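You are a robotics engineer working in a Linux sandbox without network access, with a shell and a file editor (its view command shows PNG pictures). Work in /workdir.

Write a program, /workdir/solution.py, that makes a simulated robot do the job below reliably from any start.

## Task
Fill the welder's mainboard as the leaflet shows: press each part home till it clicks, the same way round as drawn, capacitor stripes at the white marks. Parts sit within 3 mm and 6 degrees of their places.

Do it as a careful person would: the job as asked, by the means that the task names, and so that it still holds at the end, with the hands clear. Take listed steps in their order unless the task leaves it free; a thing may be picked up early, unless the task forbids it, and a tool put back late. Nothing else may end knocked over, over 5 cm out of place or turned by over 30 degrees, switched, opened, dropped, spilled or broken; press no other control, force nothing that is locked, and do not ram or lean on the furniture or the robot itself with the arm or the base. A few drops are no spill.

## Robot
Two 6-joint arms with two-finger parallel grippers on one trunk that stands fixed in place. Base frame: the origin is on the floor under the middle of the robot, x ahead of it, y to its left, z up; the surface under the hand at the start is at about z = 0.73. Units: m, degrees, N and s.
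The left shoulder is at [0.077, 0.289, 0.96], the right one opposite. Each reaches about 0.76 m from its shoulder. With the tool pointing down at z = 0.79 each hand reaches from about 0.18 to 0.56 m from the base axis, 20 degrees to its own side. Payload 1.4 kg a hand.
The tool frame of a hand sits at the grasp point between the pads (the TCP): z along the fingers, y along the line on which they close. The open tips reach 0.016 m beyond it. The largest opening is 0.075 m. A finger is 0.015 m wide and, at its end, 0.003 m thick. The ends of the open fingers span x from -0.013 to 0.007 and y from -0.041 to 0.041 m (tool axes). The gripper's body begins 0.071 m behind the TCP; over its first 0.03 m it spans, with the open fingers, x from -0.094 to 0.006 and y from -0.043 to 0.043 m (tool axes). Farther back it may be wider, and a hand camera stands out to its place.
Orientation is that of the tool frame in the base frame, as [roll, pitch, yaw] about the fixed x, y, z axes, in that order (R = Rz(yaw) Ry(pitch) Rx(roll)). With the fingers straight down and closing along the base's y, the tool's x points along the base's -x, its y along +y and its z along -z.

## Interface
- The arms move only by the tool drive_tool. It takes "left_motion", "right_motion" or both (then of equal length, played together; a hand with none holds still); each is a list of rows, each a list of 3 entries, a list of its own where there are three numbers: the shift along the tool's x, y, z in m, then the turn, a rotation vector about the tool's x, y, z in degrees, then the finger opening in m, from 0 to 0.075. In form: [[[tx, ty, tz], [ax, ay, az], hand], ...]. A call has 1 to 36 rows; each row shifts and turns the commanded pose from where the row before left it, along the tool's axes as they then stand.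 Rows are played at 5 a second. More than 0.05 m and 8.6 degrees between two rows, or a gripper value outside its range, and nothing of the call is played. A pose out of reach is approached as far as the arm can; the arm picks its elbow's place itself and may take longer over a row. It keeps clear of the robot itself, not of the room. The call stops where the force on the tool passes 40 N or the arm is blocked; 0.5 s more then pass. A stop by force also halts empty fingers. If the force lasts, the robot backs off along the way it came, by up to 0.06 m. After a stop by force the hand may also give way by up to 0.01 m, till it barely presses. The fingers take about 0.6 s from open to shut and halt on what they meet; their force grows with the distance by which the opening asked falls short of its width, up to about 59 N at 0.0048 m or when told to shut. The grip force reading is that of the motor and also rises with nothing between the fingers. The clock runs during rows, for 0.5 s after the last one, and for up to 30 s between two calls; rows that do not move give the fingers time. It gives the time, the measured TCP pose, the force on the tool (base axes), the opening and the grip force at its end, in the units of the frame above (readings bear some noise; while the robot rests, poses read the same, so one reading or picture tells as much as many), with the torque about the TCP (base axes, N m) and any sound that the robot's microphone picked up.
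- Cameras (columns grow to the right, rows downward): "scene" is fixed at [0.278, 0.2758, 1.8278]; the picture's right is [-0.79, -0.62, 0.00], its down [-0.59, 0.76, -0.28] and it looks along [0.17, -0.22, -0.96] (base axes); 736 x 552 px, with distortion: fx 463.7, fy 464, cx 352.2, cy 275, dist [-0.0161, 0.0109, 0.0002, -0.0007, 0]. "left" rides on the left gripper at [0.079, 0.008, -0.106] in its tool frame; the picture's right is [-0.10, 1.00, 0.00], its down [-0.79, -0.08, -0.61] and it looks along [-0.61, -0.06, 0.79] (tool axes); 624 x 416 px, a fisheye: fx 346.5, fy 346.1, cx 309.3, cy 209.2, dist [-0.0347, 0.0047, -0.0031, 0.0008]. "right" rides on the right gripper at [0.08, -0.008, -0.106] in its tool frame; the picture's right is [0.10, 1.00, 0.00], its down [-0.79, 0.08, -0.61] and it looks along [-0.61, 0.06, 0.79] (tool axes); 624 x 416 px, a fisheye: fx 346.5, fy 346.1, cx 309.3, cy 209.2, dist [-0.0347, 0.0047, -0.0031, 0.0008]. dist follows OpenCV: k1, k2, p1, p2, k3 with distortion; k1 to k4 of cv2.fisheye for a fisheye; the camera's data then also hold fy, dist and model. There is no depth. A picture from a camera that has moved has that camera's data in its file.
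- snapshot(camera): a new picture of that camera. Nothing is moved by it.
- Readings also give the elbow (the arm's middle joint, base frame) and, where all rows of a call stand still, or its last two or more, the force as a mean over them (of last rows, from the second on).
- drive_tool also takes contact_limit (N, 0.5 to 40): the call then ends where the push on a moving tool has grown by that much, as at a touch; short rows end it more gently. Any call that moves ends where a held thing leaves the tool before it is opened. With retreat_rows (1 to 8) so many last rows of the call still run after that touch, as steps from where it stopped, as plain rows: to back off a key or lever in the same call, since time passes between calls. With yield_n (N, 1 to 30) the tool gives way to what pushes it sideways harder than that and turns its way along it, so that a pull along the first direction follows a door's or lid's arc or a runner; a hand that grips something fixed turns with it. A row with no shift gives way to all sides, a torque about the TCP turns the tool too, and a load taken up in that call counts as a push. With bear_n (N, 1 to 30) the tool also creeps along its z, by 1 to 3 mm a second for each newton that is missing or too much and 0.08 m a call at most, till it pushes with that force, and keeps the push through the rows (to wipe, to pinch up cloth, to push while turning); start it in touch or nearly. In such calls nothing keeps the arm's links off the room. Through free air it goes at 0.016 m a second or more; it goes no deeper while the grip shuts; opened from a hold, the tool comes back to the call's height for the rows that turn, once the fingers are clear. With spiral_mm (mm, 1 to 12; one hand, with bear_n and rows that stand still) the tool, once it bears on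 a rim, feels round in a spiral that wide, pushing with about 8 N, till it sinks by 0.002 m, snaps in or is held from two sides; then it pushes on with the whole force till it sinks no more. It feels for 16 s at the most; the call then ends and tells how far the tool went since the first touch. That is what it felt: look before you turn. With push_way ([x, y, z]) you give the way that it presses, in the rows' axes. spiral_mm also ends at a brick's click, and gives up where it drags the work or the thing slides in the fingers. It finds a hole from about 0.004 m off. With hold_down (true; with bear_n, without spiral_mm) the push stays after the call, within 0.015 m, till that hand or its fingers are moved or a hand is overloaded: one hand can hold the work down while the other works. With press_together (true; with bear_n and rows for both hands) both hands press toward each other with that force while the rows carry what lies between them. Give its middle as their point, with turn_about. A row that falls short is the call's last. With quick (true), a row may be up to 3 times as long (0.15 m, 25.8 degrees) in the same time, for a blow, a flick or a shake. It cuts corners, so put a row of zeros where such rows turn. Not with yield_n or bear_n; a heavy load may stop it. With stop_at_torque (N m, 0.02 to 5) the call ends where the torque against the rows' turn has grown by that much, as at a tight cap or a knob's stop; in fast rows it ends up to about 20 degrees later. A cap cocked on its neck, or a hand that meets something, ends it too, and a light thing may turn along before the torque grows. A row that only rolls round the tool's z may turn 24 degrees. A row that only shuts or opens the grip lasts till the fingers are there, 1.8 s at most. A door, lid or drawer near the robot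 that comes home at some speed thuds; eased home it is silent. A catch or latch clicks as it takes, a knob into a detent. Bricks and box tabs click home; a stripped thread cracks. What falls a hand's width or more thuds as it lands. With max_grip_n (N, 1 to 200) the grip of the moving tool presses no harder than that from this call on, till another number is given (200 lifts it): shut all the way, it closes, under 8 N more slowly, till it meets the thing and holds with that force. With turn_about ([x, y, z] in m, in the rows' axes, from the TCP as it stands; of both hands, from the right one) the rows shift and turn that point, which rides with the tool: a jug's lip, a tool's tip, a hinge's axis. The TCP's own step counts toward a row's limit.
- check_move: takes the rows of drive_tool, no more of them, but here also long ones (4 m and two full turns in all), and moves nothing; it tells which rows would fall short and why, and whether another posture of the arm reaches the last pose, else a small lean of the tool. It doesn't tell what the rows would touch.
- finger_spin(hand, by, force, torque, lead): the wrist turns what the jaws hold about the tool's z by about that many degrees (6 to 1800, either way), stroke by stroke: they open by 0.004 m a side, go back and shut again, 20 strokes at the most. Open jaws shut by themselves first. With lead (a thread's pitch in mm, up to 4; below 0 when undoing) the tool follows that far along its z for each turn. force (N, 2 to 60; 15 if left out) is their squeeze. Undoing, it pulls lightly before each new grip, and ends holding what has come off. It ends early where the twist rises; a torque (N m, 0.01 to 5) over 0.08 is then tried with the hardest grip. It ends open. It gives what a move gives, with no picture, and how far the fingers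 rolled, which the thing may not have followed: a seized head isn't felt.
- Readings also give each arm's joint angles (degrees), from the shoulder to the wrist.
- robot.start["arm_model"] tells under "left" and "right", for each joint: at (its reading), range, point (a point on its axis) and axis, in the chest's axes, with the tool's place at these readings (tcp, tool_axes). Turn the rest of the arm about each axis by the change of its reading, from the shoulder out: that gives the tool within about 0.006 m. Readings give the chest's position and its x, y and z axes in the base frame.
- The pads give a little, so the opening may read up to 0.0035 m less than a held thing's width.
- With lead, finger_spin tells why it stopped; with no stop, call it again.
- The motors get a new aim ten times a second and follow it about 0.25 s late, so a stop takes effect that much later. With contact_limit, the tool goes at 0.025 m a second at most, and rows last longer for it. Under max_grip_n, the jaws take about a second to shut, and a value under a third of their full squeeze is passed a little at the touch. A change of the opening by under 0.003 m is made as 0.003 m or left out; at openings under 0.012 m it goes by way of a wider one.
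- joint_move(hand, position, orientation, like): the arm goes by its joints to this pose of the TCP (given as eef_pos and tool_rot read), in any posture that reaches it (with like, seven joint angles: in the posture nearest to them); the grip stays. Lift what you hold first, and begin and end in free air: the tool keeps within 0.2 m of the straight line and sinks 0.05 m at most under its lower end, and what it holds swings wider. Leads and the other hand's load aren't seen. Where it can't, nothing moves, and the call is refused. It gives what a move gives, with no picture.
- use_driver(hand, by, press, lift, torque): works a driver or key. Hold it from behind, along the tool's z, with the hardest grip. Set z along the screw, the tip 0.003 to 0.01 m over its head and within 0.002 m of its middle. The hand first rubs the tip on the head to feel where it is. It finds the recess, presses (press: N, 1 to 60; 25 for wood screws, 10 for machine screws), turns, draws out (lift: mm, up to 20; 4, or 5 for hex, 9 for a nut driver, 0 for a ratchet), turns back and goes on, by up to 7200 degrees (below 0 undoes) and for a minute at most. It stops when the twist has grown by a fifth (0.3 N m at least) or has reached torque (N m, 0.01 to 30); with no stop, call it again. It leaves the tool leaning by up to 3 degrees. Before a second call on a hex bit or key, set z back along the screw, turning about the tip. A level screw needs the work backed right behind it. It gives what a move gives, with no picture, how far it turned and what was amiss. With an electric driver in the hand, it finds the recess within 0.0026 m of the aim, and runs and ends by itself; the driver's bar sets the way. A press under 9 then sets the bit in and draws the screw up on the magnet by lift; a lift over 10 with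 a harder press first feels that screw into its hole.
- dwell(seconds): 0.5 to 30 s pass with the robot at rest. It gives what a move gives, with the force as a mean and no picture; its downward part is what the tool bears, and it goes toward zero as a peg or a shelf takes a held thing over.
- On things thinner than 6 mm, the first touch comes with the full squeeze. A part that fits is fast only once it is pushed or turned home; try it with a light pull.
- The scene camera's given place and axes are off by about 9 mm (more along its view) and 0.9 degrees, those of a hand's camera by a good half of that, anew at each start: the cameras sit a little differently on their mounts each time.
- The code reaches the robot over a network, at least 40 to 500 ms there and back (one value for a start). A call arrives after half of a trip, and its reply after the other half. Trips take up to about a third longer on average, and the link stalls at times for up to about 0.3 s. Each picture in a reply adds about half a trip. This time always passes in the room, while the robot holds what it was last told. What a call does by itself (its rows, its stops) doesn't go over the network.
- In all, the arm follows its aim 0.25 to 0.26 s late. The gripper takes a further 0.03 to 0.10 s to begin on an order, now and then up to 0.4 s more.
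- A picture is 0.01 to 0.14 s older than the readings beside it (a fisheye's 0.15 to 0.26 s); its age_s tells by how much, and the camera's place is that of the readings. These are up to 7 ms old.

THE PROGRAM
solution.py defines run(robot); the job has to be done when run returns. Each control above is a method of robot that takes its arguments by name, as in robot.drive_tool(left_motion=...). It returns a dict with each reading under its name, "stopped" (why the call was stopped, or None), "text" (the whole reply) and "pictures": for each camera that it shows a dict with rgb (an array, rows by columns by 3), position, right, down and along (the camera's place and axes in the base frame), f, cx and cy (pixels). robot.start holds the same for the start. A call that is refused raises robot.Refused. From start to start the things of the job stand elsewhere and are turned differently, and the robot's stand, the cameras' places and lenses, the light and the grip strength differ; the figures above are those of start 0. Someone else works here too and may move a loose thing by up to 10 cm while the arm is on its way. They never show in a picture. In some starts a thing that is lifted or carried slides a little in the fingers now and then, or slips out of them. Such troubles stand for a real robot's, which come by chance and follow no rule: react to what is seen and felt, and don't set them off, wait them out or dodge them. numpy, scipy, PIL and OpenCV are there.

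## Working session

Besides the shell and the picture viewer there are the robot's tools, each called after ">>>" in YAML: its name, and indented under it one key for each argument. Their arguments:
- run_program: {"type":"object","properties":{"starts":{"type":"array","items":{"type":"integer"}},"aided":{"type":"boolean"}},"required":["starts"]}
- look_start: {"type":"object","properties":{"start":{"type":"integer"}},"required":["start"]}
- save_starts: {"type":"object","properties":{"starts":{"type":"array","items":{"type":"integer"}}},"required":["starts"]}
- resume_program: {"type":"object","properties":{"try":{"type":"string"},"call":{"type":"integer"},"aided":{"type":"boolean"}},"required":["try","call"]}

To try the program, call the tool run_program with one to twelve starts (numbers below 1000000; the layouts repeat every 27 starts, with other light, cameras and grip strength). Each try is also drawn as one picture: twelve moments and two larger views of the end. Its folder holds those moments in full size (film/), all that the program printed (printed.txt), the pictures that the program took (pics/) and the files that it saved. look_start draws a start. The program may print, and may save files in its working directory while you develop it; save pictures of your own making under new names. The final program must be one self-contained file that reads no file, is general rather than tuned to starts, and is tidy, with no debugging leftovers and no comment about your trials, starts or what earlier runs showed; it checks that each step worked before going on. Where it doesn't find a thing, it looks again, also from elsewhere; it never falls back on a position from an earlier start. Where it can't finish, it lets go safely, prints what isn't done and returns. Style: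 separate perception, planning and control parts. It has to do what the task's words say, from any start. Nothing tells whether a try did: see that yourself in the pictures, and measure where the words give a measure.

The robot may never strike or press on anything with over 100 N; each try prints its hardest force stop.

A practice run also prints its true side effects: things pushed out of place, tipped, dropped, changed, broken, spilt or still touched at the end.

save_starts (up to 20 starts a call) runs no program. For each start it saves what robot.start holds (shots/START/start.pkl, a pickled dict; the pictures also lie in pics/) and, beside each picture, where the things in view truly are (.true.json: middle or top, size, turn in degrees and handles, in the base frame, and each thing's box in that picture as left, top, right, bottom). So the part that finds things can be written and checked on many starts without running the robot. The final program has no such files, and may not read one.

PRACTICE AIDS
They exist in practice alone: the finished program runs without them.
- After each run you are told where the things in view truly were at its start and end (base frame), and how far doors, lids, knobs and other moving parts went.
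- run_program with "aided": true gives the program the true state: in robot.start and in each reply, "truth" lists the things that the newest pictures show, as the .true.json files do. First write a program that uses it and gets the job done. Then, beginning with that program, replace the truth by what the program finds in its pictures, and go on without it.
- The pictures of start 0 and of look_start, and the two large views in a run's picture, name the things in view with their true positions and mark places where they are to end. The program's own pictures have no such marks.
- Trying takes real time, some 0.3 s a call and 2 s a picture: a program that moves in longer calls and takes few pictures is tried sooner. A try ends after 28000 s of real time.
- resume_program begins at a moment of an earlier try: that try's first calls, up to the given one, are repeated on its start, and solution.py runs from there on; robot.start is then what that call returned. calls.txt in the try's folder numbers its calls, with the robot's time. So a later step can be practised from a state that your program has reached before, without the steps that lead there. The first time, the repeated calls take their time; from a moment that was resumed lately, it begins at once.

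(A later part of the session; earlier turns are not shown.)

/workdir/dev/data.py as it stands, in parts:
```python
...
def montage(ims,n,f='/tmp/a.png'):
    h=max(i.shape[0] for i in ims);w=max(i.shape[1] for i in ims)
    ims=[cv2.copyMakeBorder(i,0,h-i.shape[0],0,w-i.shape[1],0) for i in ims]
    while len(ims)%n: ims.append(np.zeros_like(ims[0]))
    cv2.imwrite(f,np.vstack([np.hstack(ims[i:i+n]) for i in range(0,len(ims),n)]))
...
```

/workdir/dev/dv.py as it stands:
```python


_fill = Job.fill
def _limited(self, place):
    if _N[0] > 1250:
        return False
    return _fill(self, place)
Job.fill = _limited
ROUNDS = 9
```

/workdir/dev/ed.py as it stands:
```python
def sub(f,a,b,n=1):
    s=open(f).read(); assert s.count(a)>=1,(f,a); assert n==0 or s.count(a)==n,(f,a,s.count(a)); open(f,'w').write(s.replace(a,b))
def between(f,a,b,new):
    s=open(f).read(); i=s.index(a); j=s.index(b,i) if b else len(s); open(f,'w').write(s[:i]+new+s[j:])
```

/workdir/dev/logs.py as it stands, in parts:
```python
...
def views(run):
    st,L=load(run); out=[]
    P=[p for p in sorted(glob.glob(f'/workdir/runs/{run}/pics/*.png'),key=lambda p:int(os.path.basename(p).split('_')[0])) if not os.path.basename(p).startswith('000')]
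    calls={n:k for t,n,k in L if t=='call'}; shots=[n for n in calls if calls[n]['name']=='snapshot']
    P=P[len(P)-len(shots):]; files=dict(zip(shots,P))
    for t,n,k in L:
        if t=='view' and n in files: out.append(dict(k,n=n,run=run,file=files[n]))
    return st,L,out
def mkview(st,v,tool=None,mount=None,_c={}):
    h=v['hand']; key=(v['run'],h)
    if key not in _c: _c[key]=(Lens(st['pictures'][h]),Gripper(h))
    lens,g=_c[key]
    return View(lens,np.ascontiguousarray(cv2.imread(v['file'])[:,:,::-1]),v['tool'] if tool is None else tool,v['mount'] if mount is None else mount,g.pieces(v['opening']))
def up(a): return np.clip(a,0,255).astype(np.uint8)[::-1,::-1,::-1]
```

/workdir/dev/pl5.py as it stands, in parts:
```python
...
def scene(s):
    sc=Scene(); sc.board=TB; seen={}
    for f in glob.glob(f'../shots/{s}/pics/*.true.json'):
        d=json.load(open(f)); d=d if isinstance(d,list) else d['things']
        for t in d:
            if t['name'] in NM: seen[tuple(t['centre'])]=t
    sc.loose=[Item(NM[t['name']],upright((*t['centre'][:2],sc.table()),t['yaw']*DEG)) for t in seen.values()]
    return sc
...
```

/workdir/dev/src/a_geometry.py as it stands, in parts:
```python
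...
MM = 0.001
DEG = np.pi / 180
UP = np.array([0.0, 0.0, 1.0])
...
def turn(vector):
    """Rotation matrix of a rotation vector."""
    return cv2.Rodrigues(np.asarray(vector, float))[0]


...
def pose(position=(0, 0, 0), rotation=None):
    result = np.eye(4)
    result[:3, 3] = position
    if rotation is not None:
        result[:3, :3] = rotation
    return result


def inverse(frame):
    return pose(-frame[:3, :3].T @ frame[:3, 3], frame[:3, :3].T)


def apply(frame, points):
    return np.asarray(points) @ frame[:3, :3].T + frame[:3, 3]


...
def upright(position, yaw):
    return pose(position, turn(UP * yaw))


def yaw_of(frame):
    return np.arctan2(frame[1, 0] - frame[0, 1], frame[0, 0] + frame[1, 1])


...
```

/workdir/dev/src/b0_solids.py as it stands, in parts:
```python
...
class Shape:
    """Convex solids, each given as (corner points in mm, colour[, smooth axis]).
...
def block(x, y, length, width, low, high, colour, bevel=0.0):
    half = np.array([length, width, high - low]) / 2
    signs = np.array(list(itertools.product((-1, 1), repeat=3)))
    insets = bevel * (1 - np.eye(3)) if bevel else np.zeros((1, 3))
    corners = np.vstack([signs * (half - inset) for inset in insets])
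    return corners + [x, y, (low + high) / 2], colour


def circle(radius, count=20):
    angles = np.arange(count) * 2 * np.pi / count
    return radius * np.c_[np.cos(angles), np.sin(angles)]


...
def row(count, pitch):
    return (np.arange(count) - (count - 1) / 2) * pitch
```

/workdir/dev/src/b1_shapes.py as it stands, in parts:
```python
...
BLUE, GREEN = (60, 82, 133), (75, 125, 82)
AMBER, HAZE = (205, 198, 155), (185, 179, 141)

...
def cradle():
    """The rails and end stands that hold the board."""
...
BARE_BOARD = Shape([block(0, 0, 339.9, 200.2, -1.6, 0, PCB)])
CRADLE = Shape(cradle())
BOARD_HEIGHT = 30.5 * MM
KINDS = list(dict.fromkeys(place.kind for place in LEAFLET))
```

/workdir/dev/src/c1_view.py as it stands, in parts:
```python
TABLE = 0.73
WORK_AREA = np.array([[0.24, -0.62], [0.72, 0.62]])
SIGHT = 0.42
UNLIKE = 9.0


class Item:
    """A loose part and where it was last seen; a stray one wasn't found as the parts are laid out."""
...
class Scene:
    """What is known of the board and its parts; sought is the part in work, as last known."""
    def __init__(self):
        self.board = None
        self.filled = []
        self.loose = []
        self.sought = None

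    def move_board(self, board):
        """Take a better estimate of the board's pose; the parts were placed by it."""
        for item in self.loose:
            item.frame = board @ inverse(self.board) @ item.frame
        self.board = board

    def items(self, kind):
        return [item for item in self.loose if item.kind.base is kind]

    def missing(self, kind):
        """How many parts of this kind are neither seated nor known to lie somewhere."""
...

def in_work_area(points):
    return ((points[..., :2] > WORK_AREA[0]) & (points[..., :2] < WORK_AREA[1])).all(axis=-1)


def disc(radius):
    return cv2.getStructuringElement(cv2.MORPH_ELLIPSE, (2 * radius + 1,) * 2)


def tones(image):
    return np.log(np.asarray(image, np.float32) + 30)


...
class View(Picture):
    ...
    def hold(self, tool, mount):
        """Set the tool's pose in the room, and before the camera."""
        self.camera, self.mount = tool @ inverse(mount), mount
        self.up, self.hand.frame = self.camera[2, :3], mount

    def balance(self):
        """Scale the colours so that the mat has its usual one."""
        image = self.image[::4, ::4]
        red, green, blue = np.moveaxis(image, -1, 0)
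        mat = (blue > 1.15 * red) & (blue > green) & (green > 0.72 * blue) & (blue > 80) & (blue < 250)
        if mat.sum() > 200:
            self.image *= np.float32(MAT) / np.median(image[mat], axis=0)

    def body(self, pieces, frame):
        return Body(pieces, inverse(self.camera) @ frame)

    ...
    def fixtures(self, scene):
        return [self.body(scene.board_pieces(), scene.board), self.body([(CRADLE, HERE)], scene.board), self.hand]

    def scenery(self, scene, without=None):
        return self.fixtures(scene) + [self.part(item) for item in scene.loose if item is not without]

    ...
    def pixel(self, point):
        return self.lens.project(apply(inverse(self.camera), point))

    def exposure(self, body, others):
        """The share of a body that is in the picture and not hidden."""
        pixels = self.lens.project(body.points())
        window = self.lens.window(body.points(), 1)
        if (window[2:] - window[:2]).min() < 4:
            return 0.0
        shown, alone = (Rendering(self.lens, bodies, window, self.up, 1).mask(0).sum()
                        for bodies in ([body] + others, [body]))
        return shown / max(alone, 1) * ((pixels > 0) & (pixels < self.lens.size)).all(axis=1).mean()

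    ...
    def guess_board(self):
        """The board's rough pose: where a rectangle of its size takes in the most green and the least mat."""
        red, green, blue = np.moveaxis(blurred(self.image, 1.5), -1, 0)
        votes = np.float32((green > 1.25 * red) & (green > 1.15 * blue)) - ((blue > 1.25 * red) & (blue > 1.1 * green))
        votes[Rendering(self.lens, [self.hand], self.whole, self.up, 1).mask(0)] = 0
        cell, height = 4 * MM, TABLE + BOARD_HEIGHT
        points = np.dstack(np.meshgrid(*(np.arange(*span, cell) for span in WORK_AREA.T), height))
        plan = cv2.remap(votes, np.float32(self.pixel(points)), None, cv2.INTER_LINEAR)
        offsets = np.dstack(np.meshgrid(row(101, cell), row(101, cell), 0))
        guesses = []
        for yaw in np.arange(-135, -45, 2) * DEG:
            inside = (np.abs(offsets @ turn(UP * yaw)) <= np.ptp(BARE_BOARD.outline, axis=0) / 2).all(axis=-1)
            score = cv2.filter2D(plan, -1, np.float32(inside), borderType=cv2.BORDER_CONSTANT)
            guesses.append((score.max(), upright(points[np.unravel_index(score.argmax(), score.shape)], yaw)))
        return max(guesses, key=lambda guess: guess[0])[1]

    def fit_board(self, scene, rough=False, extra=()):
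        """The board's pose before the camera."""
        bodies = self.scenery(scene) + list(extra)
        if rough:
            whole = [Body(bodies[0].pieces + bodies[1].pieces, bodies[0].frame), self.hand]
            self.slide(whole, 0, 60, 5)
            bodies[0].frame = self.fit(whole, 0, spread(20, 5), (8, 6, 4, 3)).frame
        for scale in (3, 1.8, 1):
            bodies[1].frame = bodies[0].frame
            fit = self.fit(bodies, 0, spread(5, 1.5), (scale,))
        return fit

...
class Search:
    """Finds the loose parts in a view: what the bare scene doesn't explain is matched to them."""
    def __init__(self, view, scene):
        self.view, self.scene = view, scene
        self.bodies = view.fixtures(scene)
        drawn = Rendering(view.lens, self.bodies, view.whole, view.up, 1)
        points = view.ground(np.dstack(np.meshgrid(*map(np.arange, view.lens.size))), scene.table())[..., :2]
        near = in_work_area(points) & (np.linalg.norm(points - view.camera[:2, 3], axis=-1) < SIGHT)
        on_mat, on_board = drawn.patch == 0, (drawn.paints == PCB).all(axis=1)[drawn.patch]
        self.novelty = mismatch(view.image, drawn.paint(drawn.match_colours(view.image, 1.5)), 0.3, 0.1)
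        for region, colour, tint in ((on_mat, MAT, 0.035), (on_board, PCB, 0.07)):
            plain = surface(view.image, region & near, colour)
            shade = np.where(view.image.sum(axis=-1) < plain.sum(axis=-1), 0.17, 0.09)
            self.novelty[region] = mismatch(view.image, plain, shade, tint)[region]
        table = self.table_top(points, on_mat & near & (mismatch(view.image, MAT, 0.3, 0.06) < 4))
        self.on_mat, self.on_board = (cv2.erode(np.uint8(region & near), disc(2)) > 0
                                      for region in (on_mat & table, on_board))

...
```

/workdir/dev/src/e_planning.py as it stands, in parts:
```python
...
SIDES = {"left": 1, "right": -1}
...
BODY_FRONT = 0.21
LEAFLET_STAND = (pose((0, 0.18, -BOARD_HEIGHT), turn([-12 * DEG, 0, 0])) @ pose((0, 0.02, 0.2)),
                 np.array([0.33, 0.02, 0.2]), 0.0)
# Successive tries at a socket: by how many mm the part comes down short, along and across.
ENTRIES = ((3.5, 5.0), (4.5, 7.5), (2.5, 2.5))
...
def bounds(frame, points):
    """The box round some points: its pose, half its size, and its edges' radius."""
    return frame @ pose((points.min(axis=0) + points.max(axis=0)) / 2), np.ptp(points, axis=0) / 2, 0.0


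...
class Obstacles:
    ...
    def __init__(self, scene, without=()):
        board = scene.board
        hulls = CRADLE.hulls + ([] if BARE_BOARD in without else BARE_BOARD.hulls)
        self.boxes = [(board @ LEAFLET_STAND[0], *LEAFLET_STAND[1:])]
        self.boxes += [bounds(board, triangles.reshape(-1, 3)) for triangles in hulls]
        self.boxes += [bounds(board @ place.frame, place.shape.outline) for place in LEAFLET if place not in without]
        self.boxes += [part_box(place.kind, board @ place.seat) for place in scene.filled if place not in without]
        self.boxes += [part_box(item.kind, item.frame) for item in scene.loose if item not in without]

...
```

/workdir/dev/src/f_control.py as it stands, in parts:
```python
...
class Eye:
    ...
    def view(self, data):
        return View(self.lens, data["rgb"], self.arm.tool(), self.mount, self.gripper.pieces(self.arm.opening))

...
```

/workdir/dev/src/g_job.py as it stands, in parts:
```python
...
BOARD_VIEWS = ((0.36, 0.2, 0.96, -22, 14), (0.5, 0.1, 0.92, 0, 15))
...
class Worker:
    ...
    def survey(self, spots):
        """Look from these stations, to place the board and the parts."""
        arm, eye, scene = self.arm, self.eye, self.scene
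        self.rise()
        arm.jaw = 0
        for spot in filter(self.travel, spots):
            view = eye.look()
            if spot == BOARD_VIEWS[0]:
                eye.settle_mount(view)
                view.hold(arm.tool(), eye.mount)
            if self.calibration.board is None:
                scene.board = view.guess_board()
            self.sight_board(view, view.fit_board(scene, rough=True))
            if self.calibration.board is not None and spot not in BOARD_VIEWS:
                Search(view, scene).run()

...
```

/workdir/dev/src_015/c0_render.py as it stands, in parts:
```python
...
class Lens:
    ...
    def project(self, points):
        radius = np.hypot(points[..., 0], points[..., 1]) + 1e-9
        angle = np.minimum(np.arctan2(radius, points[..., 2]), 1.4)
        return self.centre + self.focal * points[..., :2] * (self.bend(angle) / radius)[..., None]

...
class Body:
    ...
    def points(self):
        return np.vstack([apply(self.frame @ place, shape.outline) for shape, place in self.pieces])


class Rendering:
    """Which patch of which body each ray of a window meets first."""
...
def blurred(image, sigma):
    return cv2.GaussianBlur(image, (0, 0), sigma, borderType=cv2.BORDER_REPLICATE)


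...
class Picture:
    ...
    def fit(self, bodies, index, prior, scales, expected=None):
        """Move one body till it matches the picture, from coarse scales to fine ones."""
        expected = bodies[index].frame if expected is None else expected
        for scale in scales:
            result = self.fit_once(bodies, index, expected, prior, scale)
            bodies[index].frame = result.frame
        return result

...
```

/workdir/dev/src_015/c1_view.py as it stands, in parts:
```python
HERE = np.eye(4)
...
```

View /tmp/a.png

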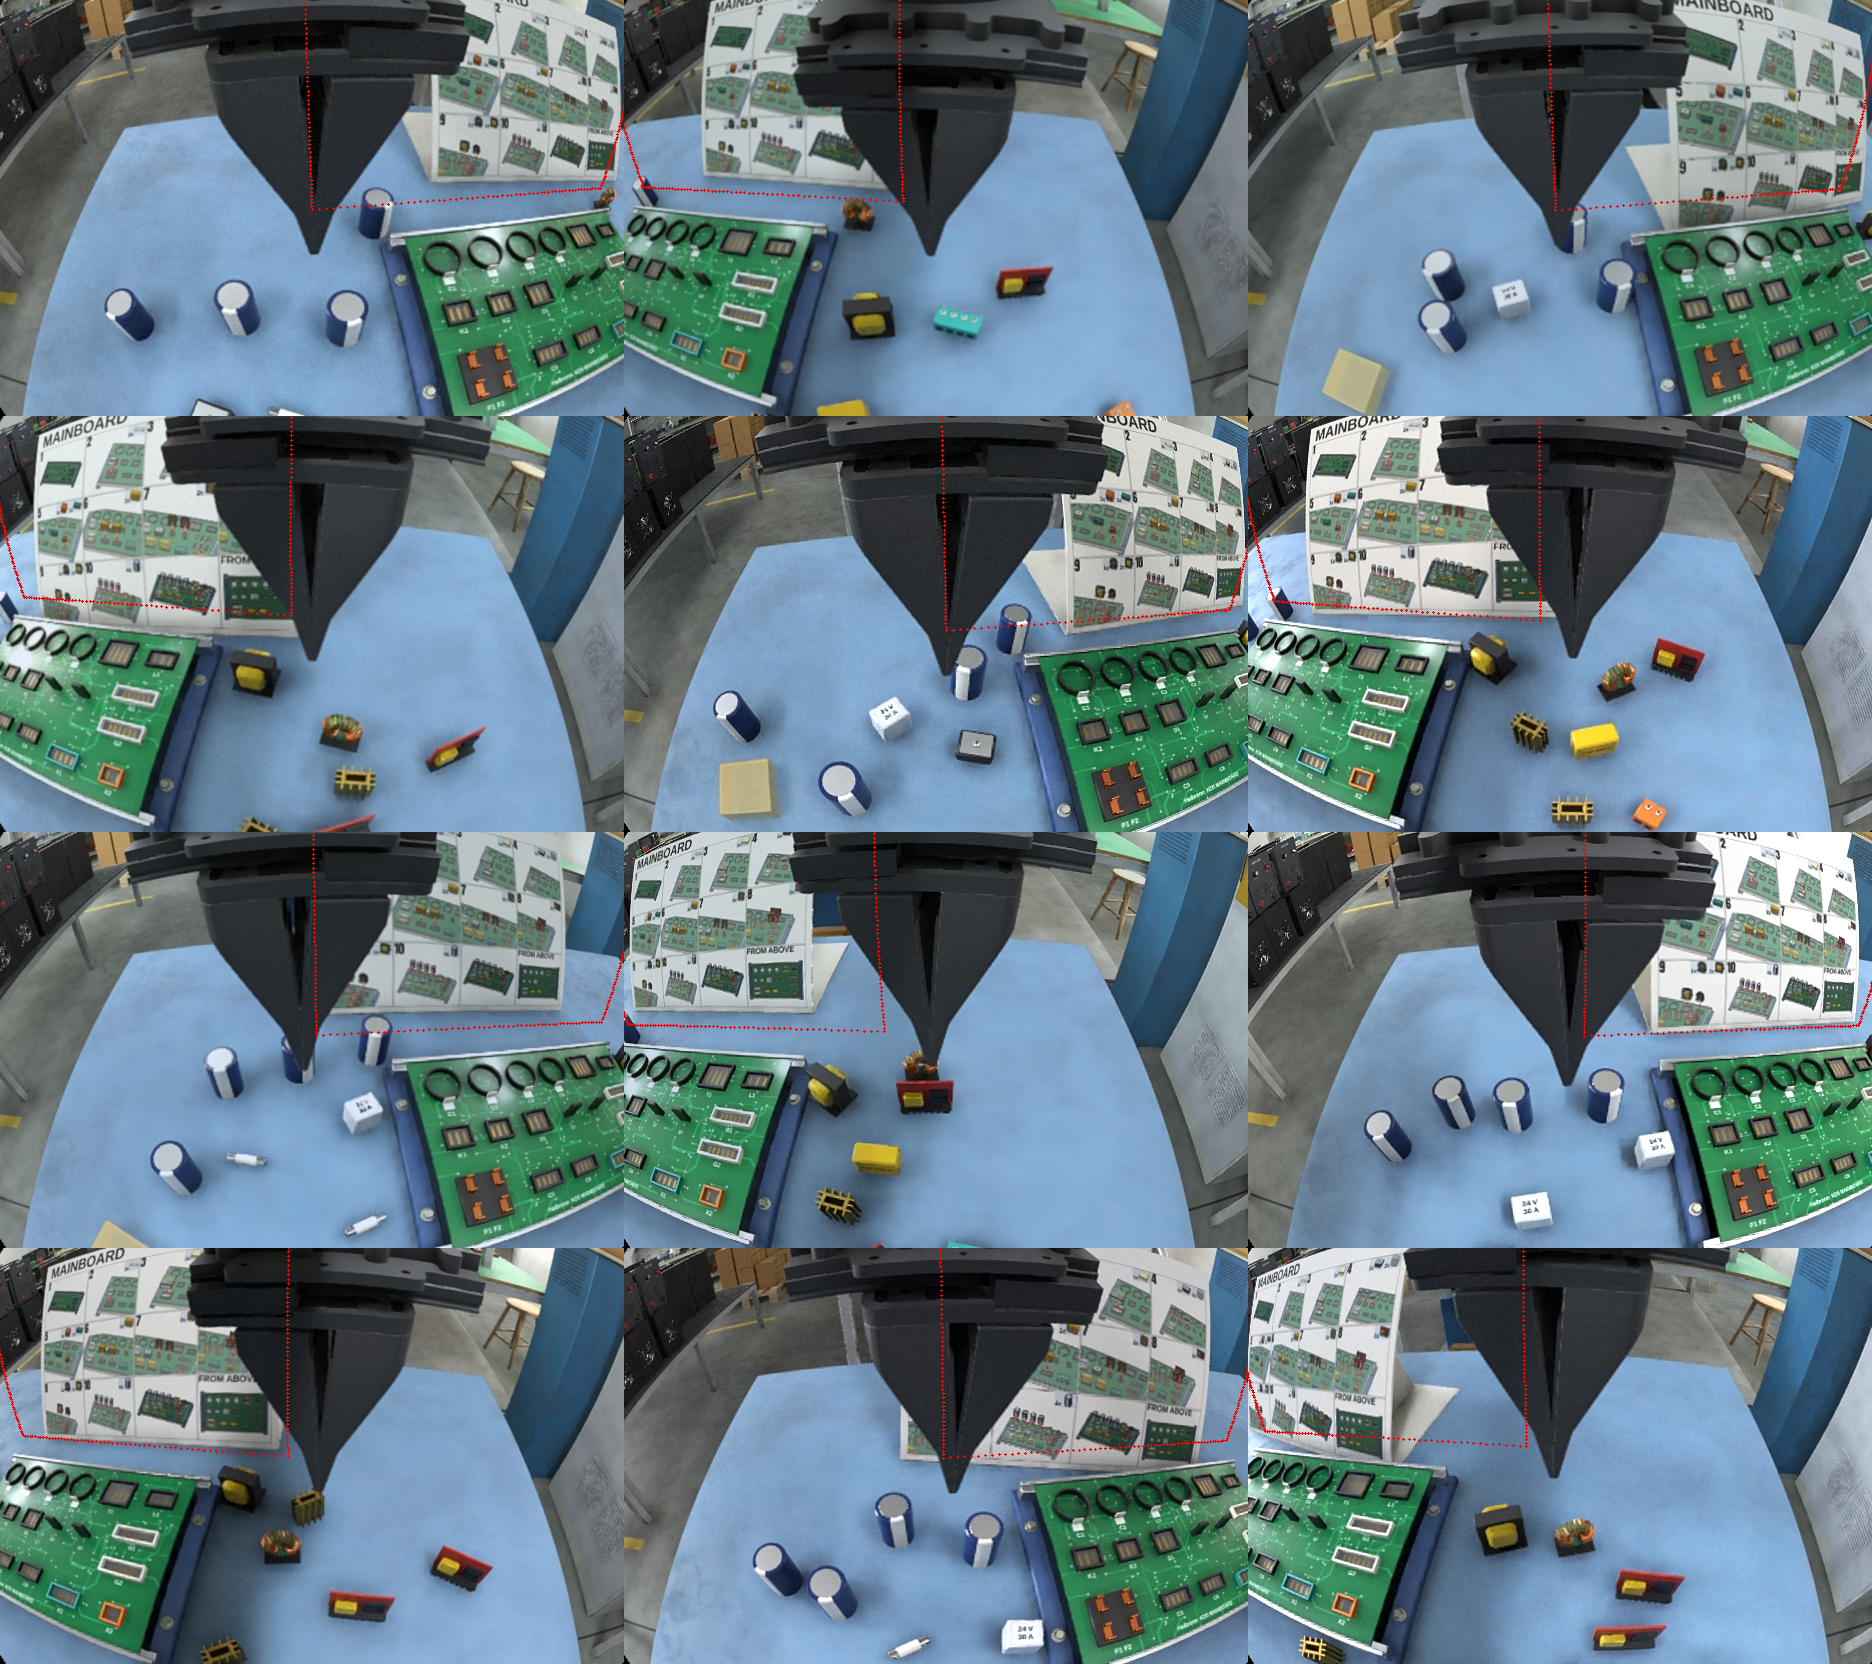

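```bash
cd /workdir/dev; export OMP_NUM_THREADS=1; cat ed.py; cat src/c0_render.py | sed -n 1,140p
```

```text
def sub(f,a,b,n=1):
    s=open(f).read(); assert s.count(a)>=1,(f,a); assert n==0 or s.count(a)==n,(f,a,s.count(a)); open(f,'w').write(s.replace(a,b))
def between(f,a,b,new):
    s=open(f).read(); i=s.index(a); j=s.index(b,i) if b else len(s); open(f,'w').write(s[:i]+new+s[j:])


# -------------------------------------------------------------- Perception

class Lens:
    """A fisheye lens: points to pixels, and the ray of every pixel."""

    def __init__(self, data):
        self.focal = np.array([data["f"], data["fy"]])
        self.centre = np.array([data["cx"], data["cy"]])
        self.dist = np.array(data["dist"], float)
        self.size = np.array(data["rgb"].shape[1::-1])
        self.rays = {fine: self.grid(fine) for fine in (1, 2)}

    def bend(self, angle):
        return angle * np.polyval(np.r_[self.dist[::-1], 1], angle ** 2)

    def grid(self, fine):
        columns, rows = (((np.arange(n * fine) + 0.5) / fine - 0.5) for n in self.size)
        pixels = np.stack(np.meshgrid(columns, rows), axis=-1)
        return np.ascontiguousarray(np.moveaxis(self.ray(pixels), -1, 0), np.float32)

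    def ray(self, pixels):
        flat = (np.asarray(pixels) - self.centre) / self.focal
        radius = np.linalg.norm(flat, axis=-1, keepdims=True) + 1e-9
        angles = np.linspace(0, 1.4, 2000)
        angle = np.interp(radius, self.bend(angles), angles)
        return np.concatenate([flat / radius * np.sin(angle), np.cos(angle)], axis=-1)

    def project(self, points):
        radius = np.hypot(points[..., 0], points[..., 1]) + 1e-9
        angle = np.minimum(np.arctan2(radius, points[..., 2]), 1.4)
        return self.centre + self.focal * points[..., :2] * (self.bend(angle) / radius)[..., None]

    def flow(self, frame, points):
        """Pixel motion of a body's points for a small step of its pose."""
        seen = apply(frame, points)
        pixels = self.project(seen)
        slope = np.stack([self.project(seen + 1e-5 * axis) - pixels for axis in frame[:3, :3].T], -1) / 1e-5
        return np.concatenate([slope, np.cross(points[:, None], slope)], axis=-1)

    def window(self, points, margin):
        """Left, top, right and bottom of the pixels that hold these points."""
        pixels = self.project(points)
        low = np.clip(np.floor(pixels.min(axis=0)) - margin, 0, self.size)
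        high = np.clip(np.ceil(pixels.max(axis=0)) + margin, 0, self.size)
        return np.r_[low, high].astype(int)


class Body:
    """Shapes that move as one, with their pose in the camera's frame."""

    def __init__(self, pieces, frame):
        self.pieces = pieces
        self.frame = frame

    def points(self):
        return np.vstack([apply(self.frame @ place, shape.outline) for shape, place in self.pieces])


class Rendering:
    """Which patch of which body each ray of a window meets first."""

    def __init__(self, lens, bodies, window, up, fine):
        self.window, self.fine = window, fine
        left, top, right, bottom = window * fine
        self.rays = lens.rays[fine][:, top:bottom, left:right]
        self.nearness = np.zeros(self.rays.shape[1:], np.float32)
        self.patch = np.zeros(self.rays.shape[1:], np.int32)
        self.backdrop = None
        paints, lights, owners = [np.float32([MAT])], [[1.0]], [-1]
        for index, body in enumerate(bodies):
            for shape, place in body.pieces:
                frame = body.frame @ place
                self.draw(lens, shape, frame, len(owners))
                paints.append(shape.colours)
                lights.append(shape.normals(inverse(frame)[:3, 3]) @ frame[:3, :3].T @ up)
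                owners += [index] * len(shape.colours)
        self.paints = np.vstack(paints)
        shading = np.stack([np.interp(np.concatenate(lights), (-1, 0, 1), channel) for channel in SHADING], axis=1)
        self.colours = np.float32(self.paints * shading)
        self.owners = np.array(owners)

    def draw(self, lens, shape, frame, first):
        pixels = (lens.project(apply(frame, shape.outline)) - self.window[:2]) * self.fine
        size = self.patch.shape[::-1]
        lows = np.clip(np.minimum.reduceat(pixels, shape.starts) - 2 * self.fine, 0, size).astype(int)
        highs = np.clip(np.maximum.reduceat(pixels, shape.starts) + 3 * self.fine, 0, size).astype(int)
        eye = inverse(frame)[:3, 3]
        for solid in np.flatnonzero((highs > lows).all(axis=1)):
            planes = shape.planes[solid]
            height = planes[:, :3] @ eye + planes[:, 3]
            front = height > 0
            if not front.any():
                continue
            area = np.s_[lows[solid, 1]:highs[solid, 1], lows[solid, 0]:highs[solid, 0]]
            rays = self.rays[(slice(None),) + area]
            slopes = (planes[:, :3] @ frame[:3, :3].T / -height[:, None]).astype(np.float32)
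            flat = rays.reshape(3, -1)
            entries, exits = slopes[front] @ flat, slopes[~front] @ flat
            entry = entries.min(axis=0)
            hit = entry > np.maximum(exits.max(axis=0), self.nearness[area].ravel())
            mask = hit.reshape(rays.shape[1:])
            self.nearness[area][mask] = entry[hit]
            self.patch[area][mask] = first + shape.patches[solid][front][entries[:, hit].argmin(axis=0)]

    def coarse(self, values):
        return values[::self.fine, ::self.fine]

    def mask(self, index):
        return self.owners[self.coarse(self.patch)] == index

    def paint(self, colours):
        image = np.take(colours, self.patch, axis=0)
        if self.backdrop is not None:
            image += self.backdrop * (self.patch == 0)[..., None]
        if self.fine > 1:
            image = cv2.resize(image, None, fx=1 / self.fine, fy=1 / self.fine, interpolation=cv2.INTER_AREA)
        return blurred(image, LENS_BLUR)

    def match_colours(self, image, slack):
        """Patch colours as this picture shows them, given so many pixels of misfit."""
        patch = self.patch
        inside = np.ones(patch.shape, np.uint8)
        inside[1:] &= patch[1:] == patch[:-1]
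        inside[:, 1:] &= patch[:, 1:] == patch[:, :-1]
        depth = self.coarse(cv2.distanceTransform(inside, cv2.DIST_L2, 3)) / self.fine + 0.3
        weight = np.minimum(depth / (1.5 * slack), 1).ravel() ** 3
        labels = self.coarse(patch).ravel()
        area = np.bincount(labels, weight, len(self.colours))[:, None]
        stiffness = 6 * slack ** 2
        colours = self.colours.copy()
        self.match_backdrop(image - colours[0], (weight * (labels == 0)).reshape(depth.shape), slack)
        for _ in range(2):
            error = (image - self.paint(colours)).reshape(-1, 3)
            total = np.stack([np.bincount(labels, weight * e, len(colours)) for e in error.T], axis=1)
            colours += (total + stiffness * (self.colours - colours)) / (area + stiffness)
        return colours

    def match_backdrop(self, tint, weight, slack):
```

```bash
cd /workdir/dev; export OMP_NUM_THREADS=1; python3 - <<'E'
from ed import *
sub('src/b1_shapes.py','CRADLE = Shape(cradle())\n','CRADLE = Shape(cradle())\nSTAND = Shape([block(0, 20, 440, 40, 0, 300, PAPER)])\n')
sub('src/b1_shapes.py','AMBER, HAZE = (205, 198, 155), (185, 179, 141)','AMBER, HAZE, PAPER = (205, 198, 155), (185, 179, 141), (205, 205, 200)')
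f='src/c1_view.py'
sub(f,'UNLIKE = 9.0\n','''UNLIKE = 9.0
# Cells of the table behind the board, in the board's frame.
BEHIND_BOARD = np.dstack(np.meshgrid(row(181, 5 * MM), np.arange(0.11, 0.28, 5 * MM), -BOARD_HEIGHT))
''')
sub(f,'''        self.sought = None

    def move_board''','''        self.sought = None
        self.paper = np.zeros(BEHIND_BOARD.shape[:2], np.float32)

    def stand(self):
        """The pose of the leaflet on its stand: where a strip of paper has the mat before it and at both sides."""
        pattern = np.full((12, 96), -1, np.float32)
        pattern[6:, 6:-6] = 1
        score = cv2.filter2D(self.paper, -1, pattern, borderType=cv2.BORDER_CONSTANT)[5:]
        foot = BEHIND_BOARD[5:][np.unravel_index(score.argmax(), score.shape)]
        return self.board @ pose(foot - [0, 4 * MM, 0], turn([-12 * DEG, 0, 0]))

    def move_board''')
sub(f,'''    def balance(self):
        """Scale the colours so that the mat has its usual one."""
        image = self.image[::4, ::4]
        red, green, blue = np.moveaxis(image, -1, 0)
        mat = (blue > 1.15 * red) & (blue > green) & (green > 0.72 * blue) & (blue > 80) & (blue < 250)
''','''    def balance(self):
        """Scale the colours so that the mat has its usual one."""
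        image = self.image[::4, ::4]
        mat = mat_blue(image) & (image[..., 2] < 250)
''')
sub(f,'''def tones(image):''','''def mat_blue(image):
    red, green, blue = np.moveaxis(image, -1, 0)
    return (blue > 1.15 * red) & (blue > green) & (green > 0.72 * blue) & (blue > 80)


def tones(image):''')
sub(f,'''    def fit_board(self''','''    def paper_votes(self, scene):
        """For the cells behind the board: 1 where something covers the mat, -1 where it is bare, 0 where unseen."""
        votes = np.float32(1 - 2 * mat_blue(blurred(self.image, 1.5)))
        votes[Rendering(self.lens, self.scenery(scene), self.whole, self.up, 1).patch > 0] = 0
        return cv2.remap(votes, np.float32(self.pixel(apply(scene.board, BEHIND_BOARD))), None, cv2.INTER_LINEAR)

    def fit_board(self''')
sub(f,'''        self.bodies = view.fixtures(scene)
        drawn = Rendering(view.lens, self.bodies, view.whole, view.up, 1)
''','''        bare = view.fixtures(scene) + [view.body([(STAND, HERE)], scene.stand())]
        drawn = Rendering(view.lens, bare, view.whole, view.up, 1)
''')
f='src/e_planning.py'
between(f,'LEAFLET_STAND = (','# Successive','')
sub(f,'self.boxes = [(board @ LEAFLET_STAND[0], *LEAFLET_STAND[1:])]','self.boxes = [bounds(scene.stand(), STAND.outline)]')
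f='src/g_job.py'
sub(f,'''            if self.calibration.board is not None and spot not in BOARD_VIEWS:
                Search(view, scene).run()''','''            if self.calibration.board is not None:
                scene.paper += view.paper_votes(scene)
                if spot not in BOARD_VIEWS:
                    Search(view, scene).run()''')
E
grep -n "self.bodies" src/c1_view.py; ./mk.sh dv.py
cat > lf.py <<'E'
from logs import *
ims=[]
for run in sys.argv[1:]:
    st,L,V=views(run)
    lay=[(n,k) for t,n,k in L if t=='layout'][0]; sc=Scene(); sc.board=lay[1]['board']; W=[]; tr=[]
    for v in V:
        if v['n']>lay[0]: break
        w=mkview(st,v); fit=w.fit_board(sc,rough=True)
        if fit.likeness<.5: continue
        w.hold(sc.board@inverse(fit.frame)@w.mount,w.mount); sc.paper+=w.paper_votes(sc); W.append((v['hand'],w))
        tr.append(tuple((inverse(sc.board)@sc.stand())[:2,3].round(3)))
    print(run,*[f'({a*1000:.0f},{b*1000:.0f})' for a,b in tr])
    for h in SIDES:
        w=[w for hh,w in W if hh==h][2]
        F=inverse(w.camera)@sc.stand()
        im=np.clip(w.image,0,255).astype(np.uint8).copy()
        t=np.linspace(0,1,60); Wd=.44
        for P in (np.c_[(t-.5)*Wd,0*t,0*t],np.c_[0*t-Wd/2,0*t,t*.3],np.c_[0*t+Wd/2,0*t,t*.3]):
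            q=apply(F,P); q=q[q[:,2]>0.02]
            for p in w.lens.project(q).astype(int): cv2.circle(im,tuple(map(int,p)),1,(255,0,0),-1)
        ims.append(up(im)[:260])
montage(ims,3)
E
python3 lf.py 016_start0 016_start4 015_start9 015_start14 015_start12 015_start16 015_start5 015_start7 015_start11
```

```text
016_start0 (120,201) (125,201) (125,206) (120,206) (120,206) (115,206) (115,206) (120,206) (120,206) (120,206) (120,206) (120,206)
016_start4 (85,146) (85,141) (90,136) (85,136) (85,141) (85,141) (85,141) (85,141) (85,141) (85,141) (85,141) (85,141)
015_start9 (80,176) (80,176) (70,171) (70,171) (65,171) (65,171) (70,176) (75,171) (80,171) (80,171) (85,171) (100,176)
015_start14 (-55,221) (-55,216) (-55,216) (-55,211) (-55,216) (-55,216) (-50,216) (-50,216) (-50,216) (-50,216) (-50,216) (-40,216)
015_start12 (30,186) (30,181) (25,181) (30,181) (30,181) (25,181) (25,181) (30,181) (35,181) (35,181) (35,181) (35,186)
015_start16 (-95,161) (-95,161) (-95,161) (-95,156) (-95,156) (-95,156) (-95,161) (-95,156) (-95,156) (-95,156) (-55,151) (-55,151)
015_start5 (-60,186) (-60,186) (-40,181) (-40,181) (-40,181) (-40,181) (-30,181) (-30,181) (-15,176) (-15,176) (-5,176) (-5,176)
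015_start7 (410,276) (-45,206) (-45,206) (-45,206) (-45,206) (-45,206) (-45,206) (-45,206) (-45,206) (-45,206) (-40,206) (-35,206)
015_start11 (-210,276) (-365,276) (-375,276) (145,166) (150,176) (150,176) (-375,276) (-370,276) (200,166) (200,166) (200,166) (200,166)
```

View /tmp/a.png

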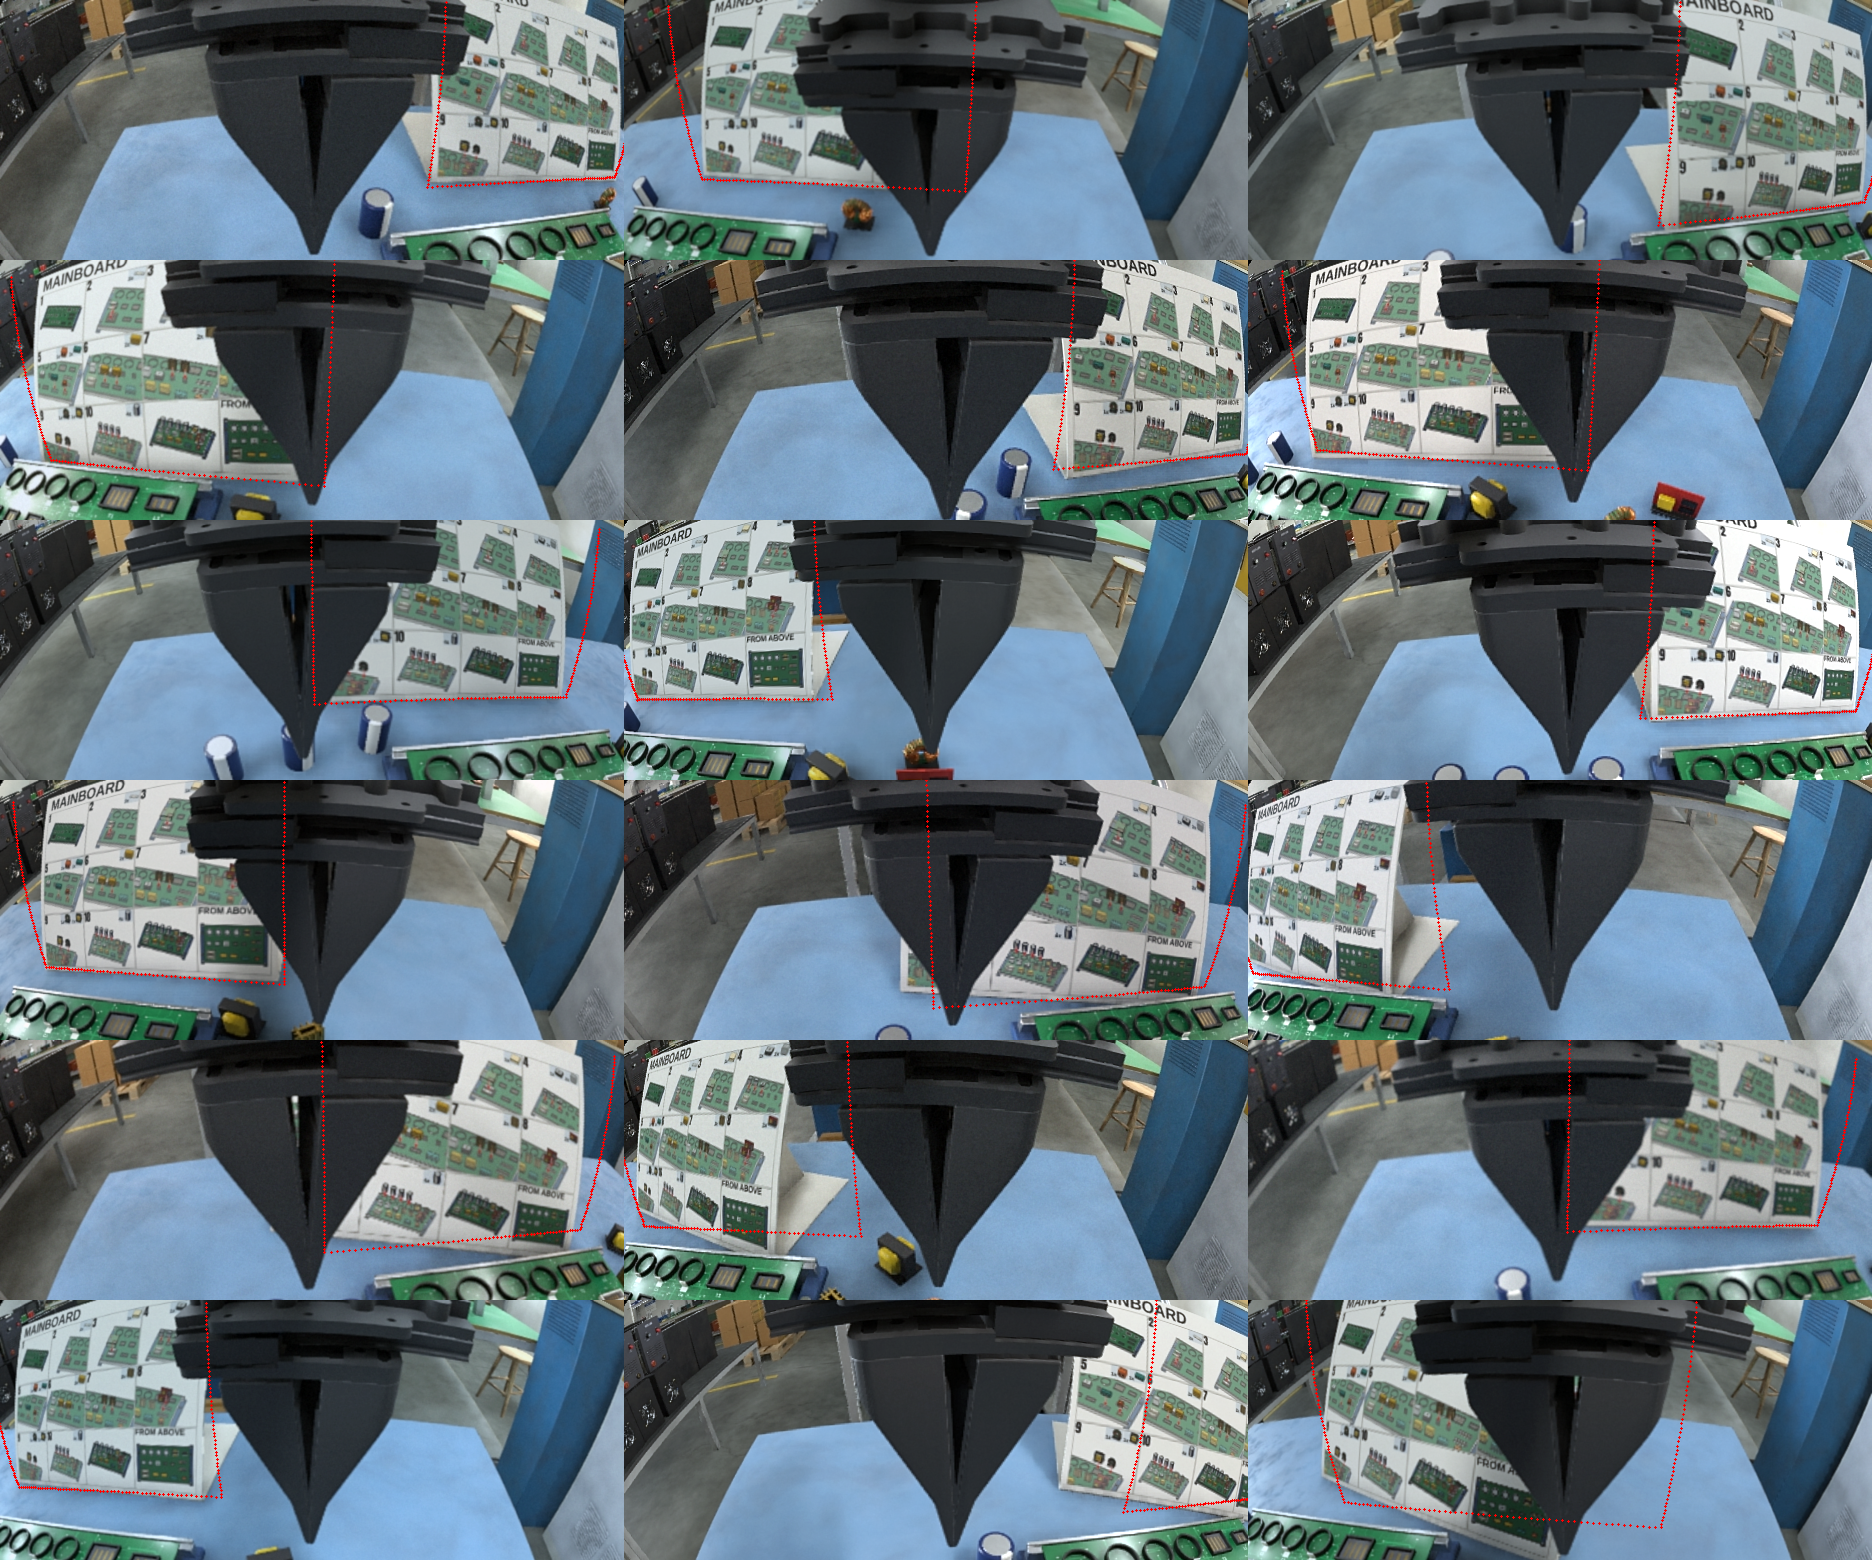

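```bash
cd /workdir/dev; export OMP_NUM_THREADS=1; python3 - <<'E'
from ed import *
f='src/c1_view.py'
sub(f,'np.arange(0.11, 0.28, 5 * MM)','np.arange(0.09, 0.3, 5 * MM)')
between(f,'        self.paper = np.zeros(','    def move_board','''        self.paper = np.zeros(BEHIND_BOARD.shape[:2], np.float32)
        self.stand = None

    def place_stand(self, votes):
        """Put the leaflet's stand, in the board's frame, where a strip of paper has mat before it and at both sides."""
        self.paper += votes
        foot = best_placing(self.paper, BEHIND_BOARD, range(-21, 22, 3), lambda points: (
            2 * within(points, (-0.21, 0), (0.21, 0.03)) - within(points, (-0.24, -0.03), (0.24, 0.03))))
        self.stand = foot @ pose((0, -4 * MM, 0), turn([-12 * DEG, 0, 0]))

''')
between(f,'def in_work_area(','def disc(','''def within(points, low, high):
    return ((points[..., :2] > low) & (points[..., :2] < high)).all(axis=-1)


def best_placing(votes, cells, yaws, pattern):
    """The pose, among these cells and degrees of yaw, at which a pattern of weights gathers the most votes."""
    steps = row(101, cells[0, 1, 0] - cells[0, 0, 0])
    offsets, placings = np.dstack(np.meshgrid(steps, steps, 0)), []
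    for yaw in np.radians(yaws):
        score = cv2.filter2D(votes, -1, np.float32(pattern(offsets @ turn(UP * yaw))), borderType=cv2.BORDER_CONSTANT)
        placings.append((score.max(), upright(cells[np.unravel_index(score.argmax(), score.shape)], yaw)))
    return max(placings, key=lambda placing: placing[0])[1]


''')
sub(f,'in_work_area(points) &','within(points, *WORK_AREA) &')
between(f,'        cell, height = 4 * MM, TABLE','    def paper_votes','''        cells = np.dstack(np.meshgrid(*(np.arange(*span, 4 * MM) for span in WORK_AREA.T), TABLE + BOARD_HEIGHT))
        corner = BARE_BOARD.outline.max(axis=0)[:2]
        return best_placing(self.sample(votes, cells), cells, range(-135, -45, 2),
                            lambda points: within(points, -corner, corner))

''')
sub(f,'return cv2.remap(votes, np.float32(self.pixel(apply(scene.board, BEHIND_BOARD))), None, cv2.INTER_LINEAR)','return self.sample(votes, apply(scene.board, BEHIND_BOARD))')
sub(f,'''    def exposure(self''','''    def sample(self, layer, points):
        return cv2.remap(layer, np.float32(self.pixel(points)), None, cv2.INTER_LINEAR)

    def exposure(self''')
sub(f,'scene.stand())','scene.board @ scene.stand)')
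sub('src/e_planning.py','bounds(scene.stand(), STAND.outline)','bounds(board @ scene.stand, STAND.outline)')
sub('src/g_job.py','scene.paper += view.paper_votes(scene)','scene.place_stand(view.paper_votes(scene))')
sub('lf.py','sc.paper+=w.paper_votes(sc)','sc.place_stand(w.paper_votes(sc))')
sub('lf.py',"tuple((inverse(sc.board)@sc.stand())[:2,3].round(3))","(*sc.stand[:2,3].round(3),yaw_of(sc.stand)/DEG)")
sub('lf.py',"{b*1000:.0f})' for a,b in tr","{b*1000:.0f},{c:.0f})' for a,b,c in tr")
sub('lf.py',"@sc.stand()","@sc.board@sc.stand")
E
./mk.sh dv.py; python3 lf.py 016_start0 016_start4 015_start9 015_start14 015_start12 015_start16 015_start5 015_start7 015_start11 015_start6 015_start10 015_start13
```

```text
016_start0 (180,201,-3) (115,206,-3) (115,201,-3) (115,201,-3) (110,201,-3) (95,206,-3) (95,206,-3) (115,201,-3) (115,201,-3) (115,201,-3) (115,201,-3) (115,201,-3)
016_start4 (100,136,3) (100,136,3) (100,131,3) (95,131,3) (100,136,3) (100,136,3) (100,136,3) (100,136,3) (105,136,3) (100,136,3) (100,136,3) (105,136,3)
015_start9 (100,171,3) (100,171,3) (100,171,3) (100,171,3) (100,171,3) (90,171,3) (100,171,3) (100,171,3) (100,171,3) (100,171,3) (100,171,3) (100,171,3)
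015_start14 (-95,206,-6) (-80,211,-3) (-80,211,-3) (-60,211,-3) (-60,211,-3) (-75,211,-3) (-65,211,-3) (-65,211,-3) (-60,211,-3) (-60,211,-3) (-60,211,-3) (-60,211,-3)
015_start12 (35,181,3) (35,181,3) (35,181,3) (35,181,3) (35,181,3) (35,181,3) (35,181,3) (40,181,3) (40,181,3) (40,181,3) (40,181,3) (40,181,3)
015_start16 (-191,156,-12) (-151,151,-9) (-151,151,-9) (-151,151,-9) (-151,151,-9) (-151,151,-9) (-146,151,-9) (-146,151,-9) (-151,151,-9) (-146,151,-9) (-146,151,-9) (-146,151,-9)
015_start5 (-196,196,-15) (-126,176,-15) (-131,176,-15) (-131,176,-15) (-131,176,-15) (-126,176,-15) (-126,176,-15) (-126,176,-15) (-126,176,-15) (-126,176,-15) (-126,176,-15) (-126,176,-15)
015_start7 (-316,251,-21) (-50,201,-3) (-60,206,-3) (-50,206,-3) (-50,206,-3) (-55,206,-3) (-50,206,-3) (-55,206,-3) (-50,206,-3) (-50,206,-3) (-50,206,-3) (-50,206,-3)
015_start11 (99,141,-9) (99,156,-15) (94,156,-15) (94,156,-15) (94,156,-15) (94,156,-15) (94,156,-15) (99,156,-15) (99,156,-15) (99,156,-15) (99,156,-15) (99,156,-15)
015_start6 (64,146,-9) (64,141,-9) (64,141,-9) (49,146,-9) (54,146,-9) (49,146,-9) (54,146,-9) (54,146,-9) (54,146,-9) (49,146,-9) (54,146,-9) (54,146,-9)
015_start10 (-191,201,-9) (-130,191,-6) (-130,191,-6) (-95,186,-6) (-125,191,-6) (-120,191,-6) (-120,191,-6) (-115,191,-6) (-115,191,-6) (-115,191,-6) (-110,191,-6) (-110,191,-6)
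015_start13 (-30,156,-6) (-5,156,-3) (-20,156,-3) (-5,156,-3) (-5,156,-3) (-5,156,-3) (-5,156,-3) (-5,156,-3) (-0,156,-3) (-0,156,-3) (-0,156,-3) (10,156,-3)
```

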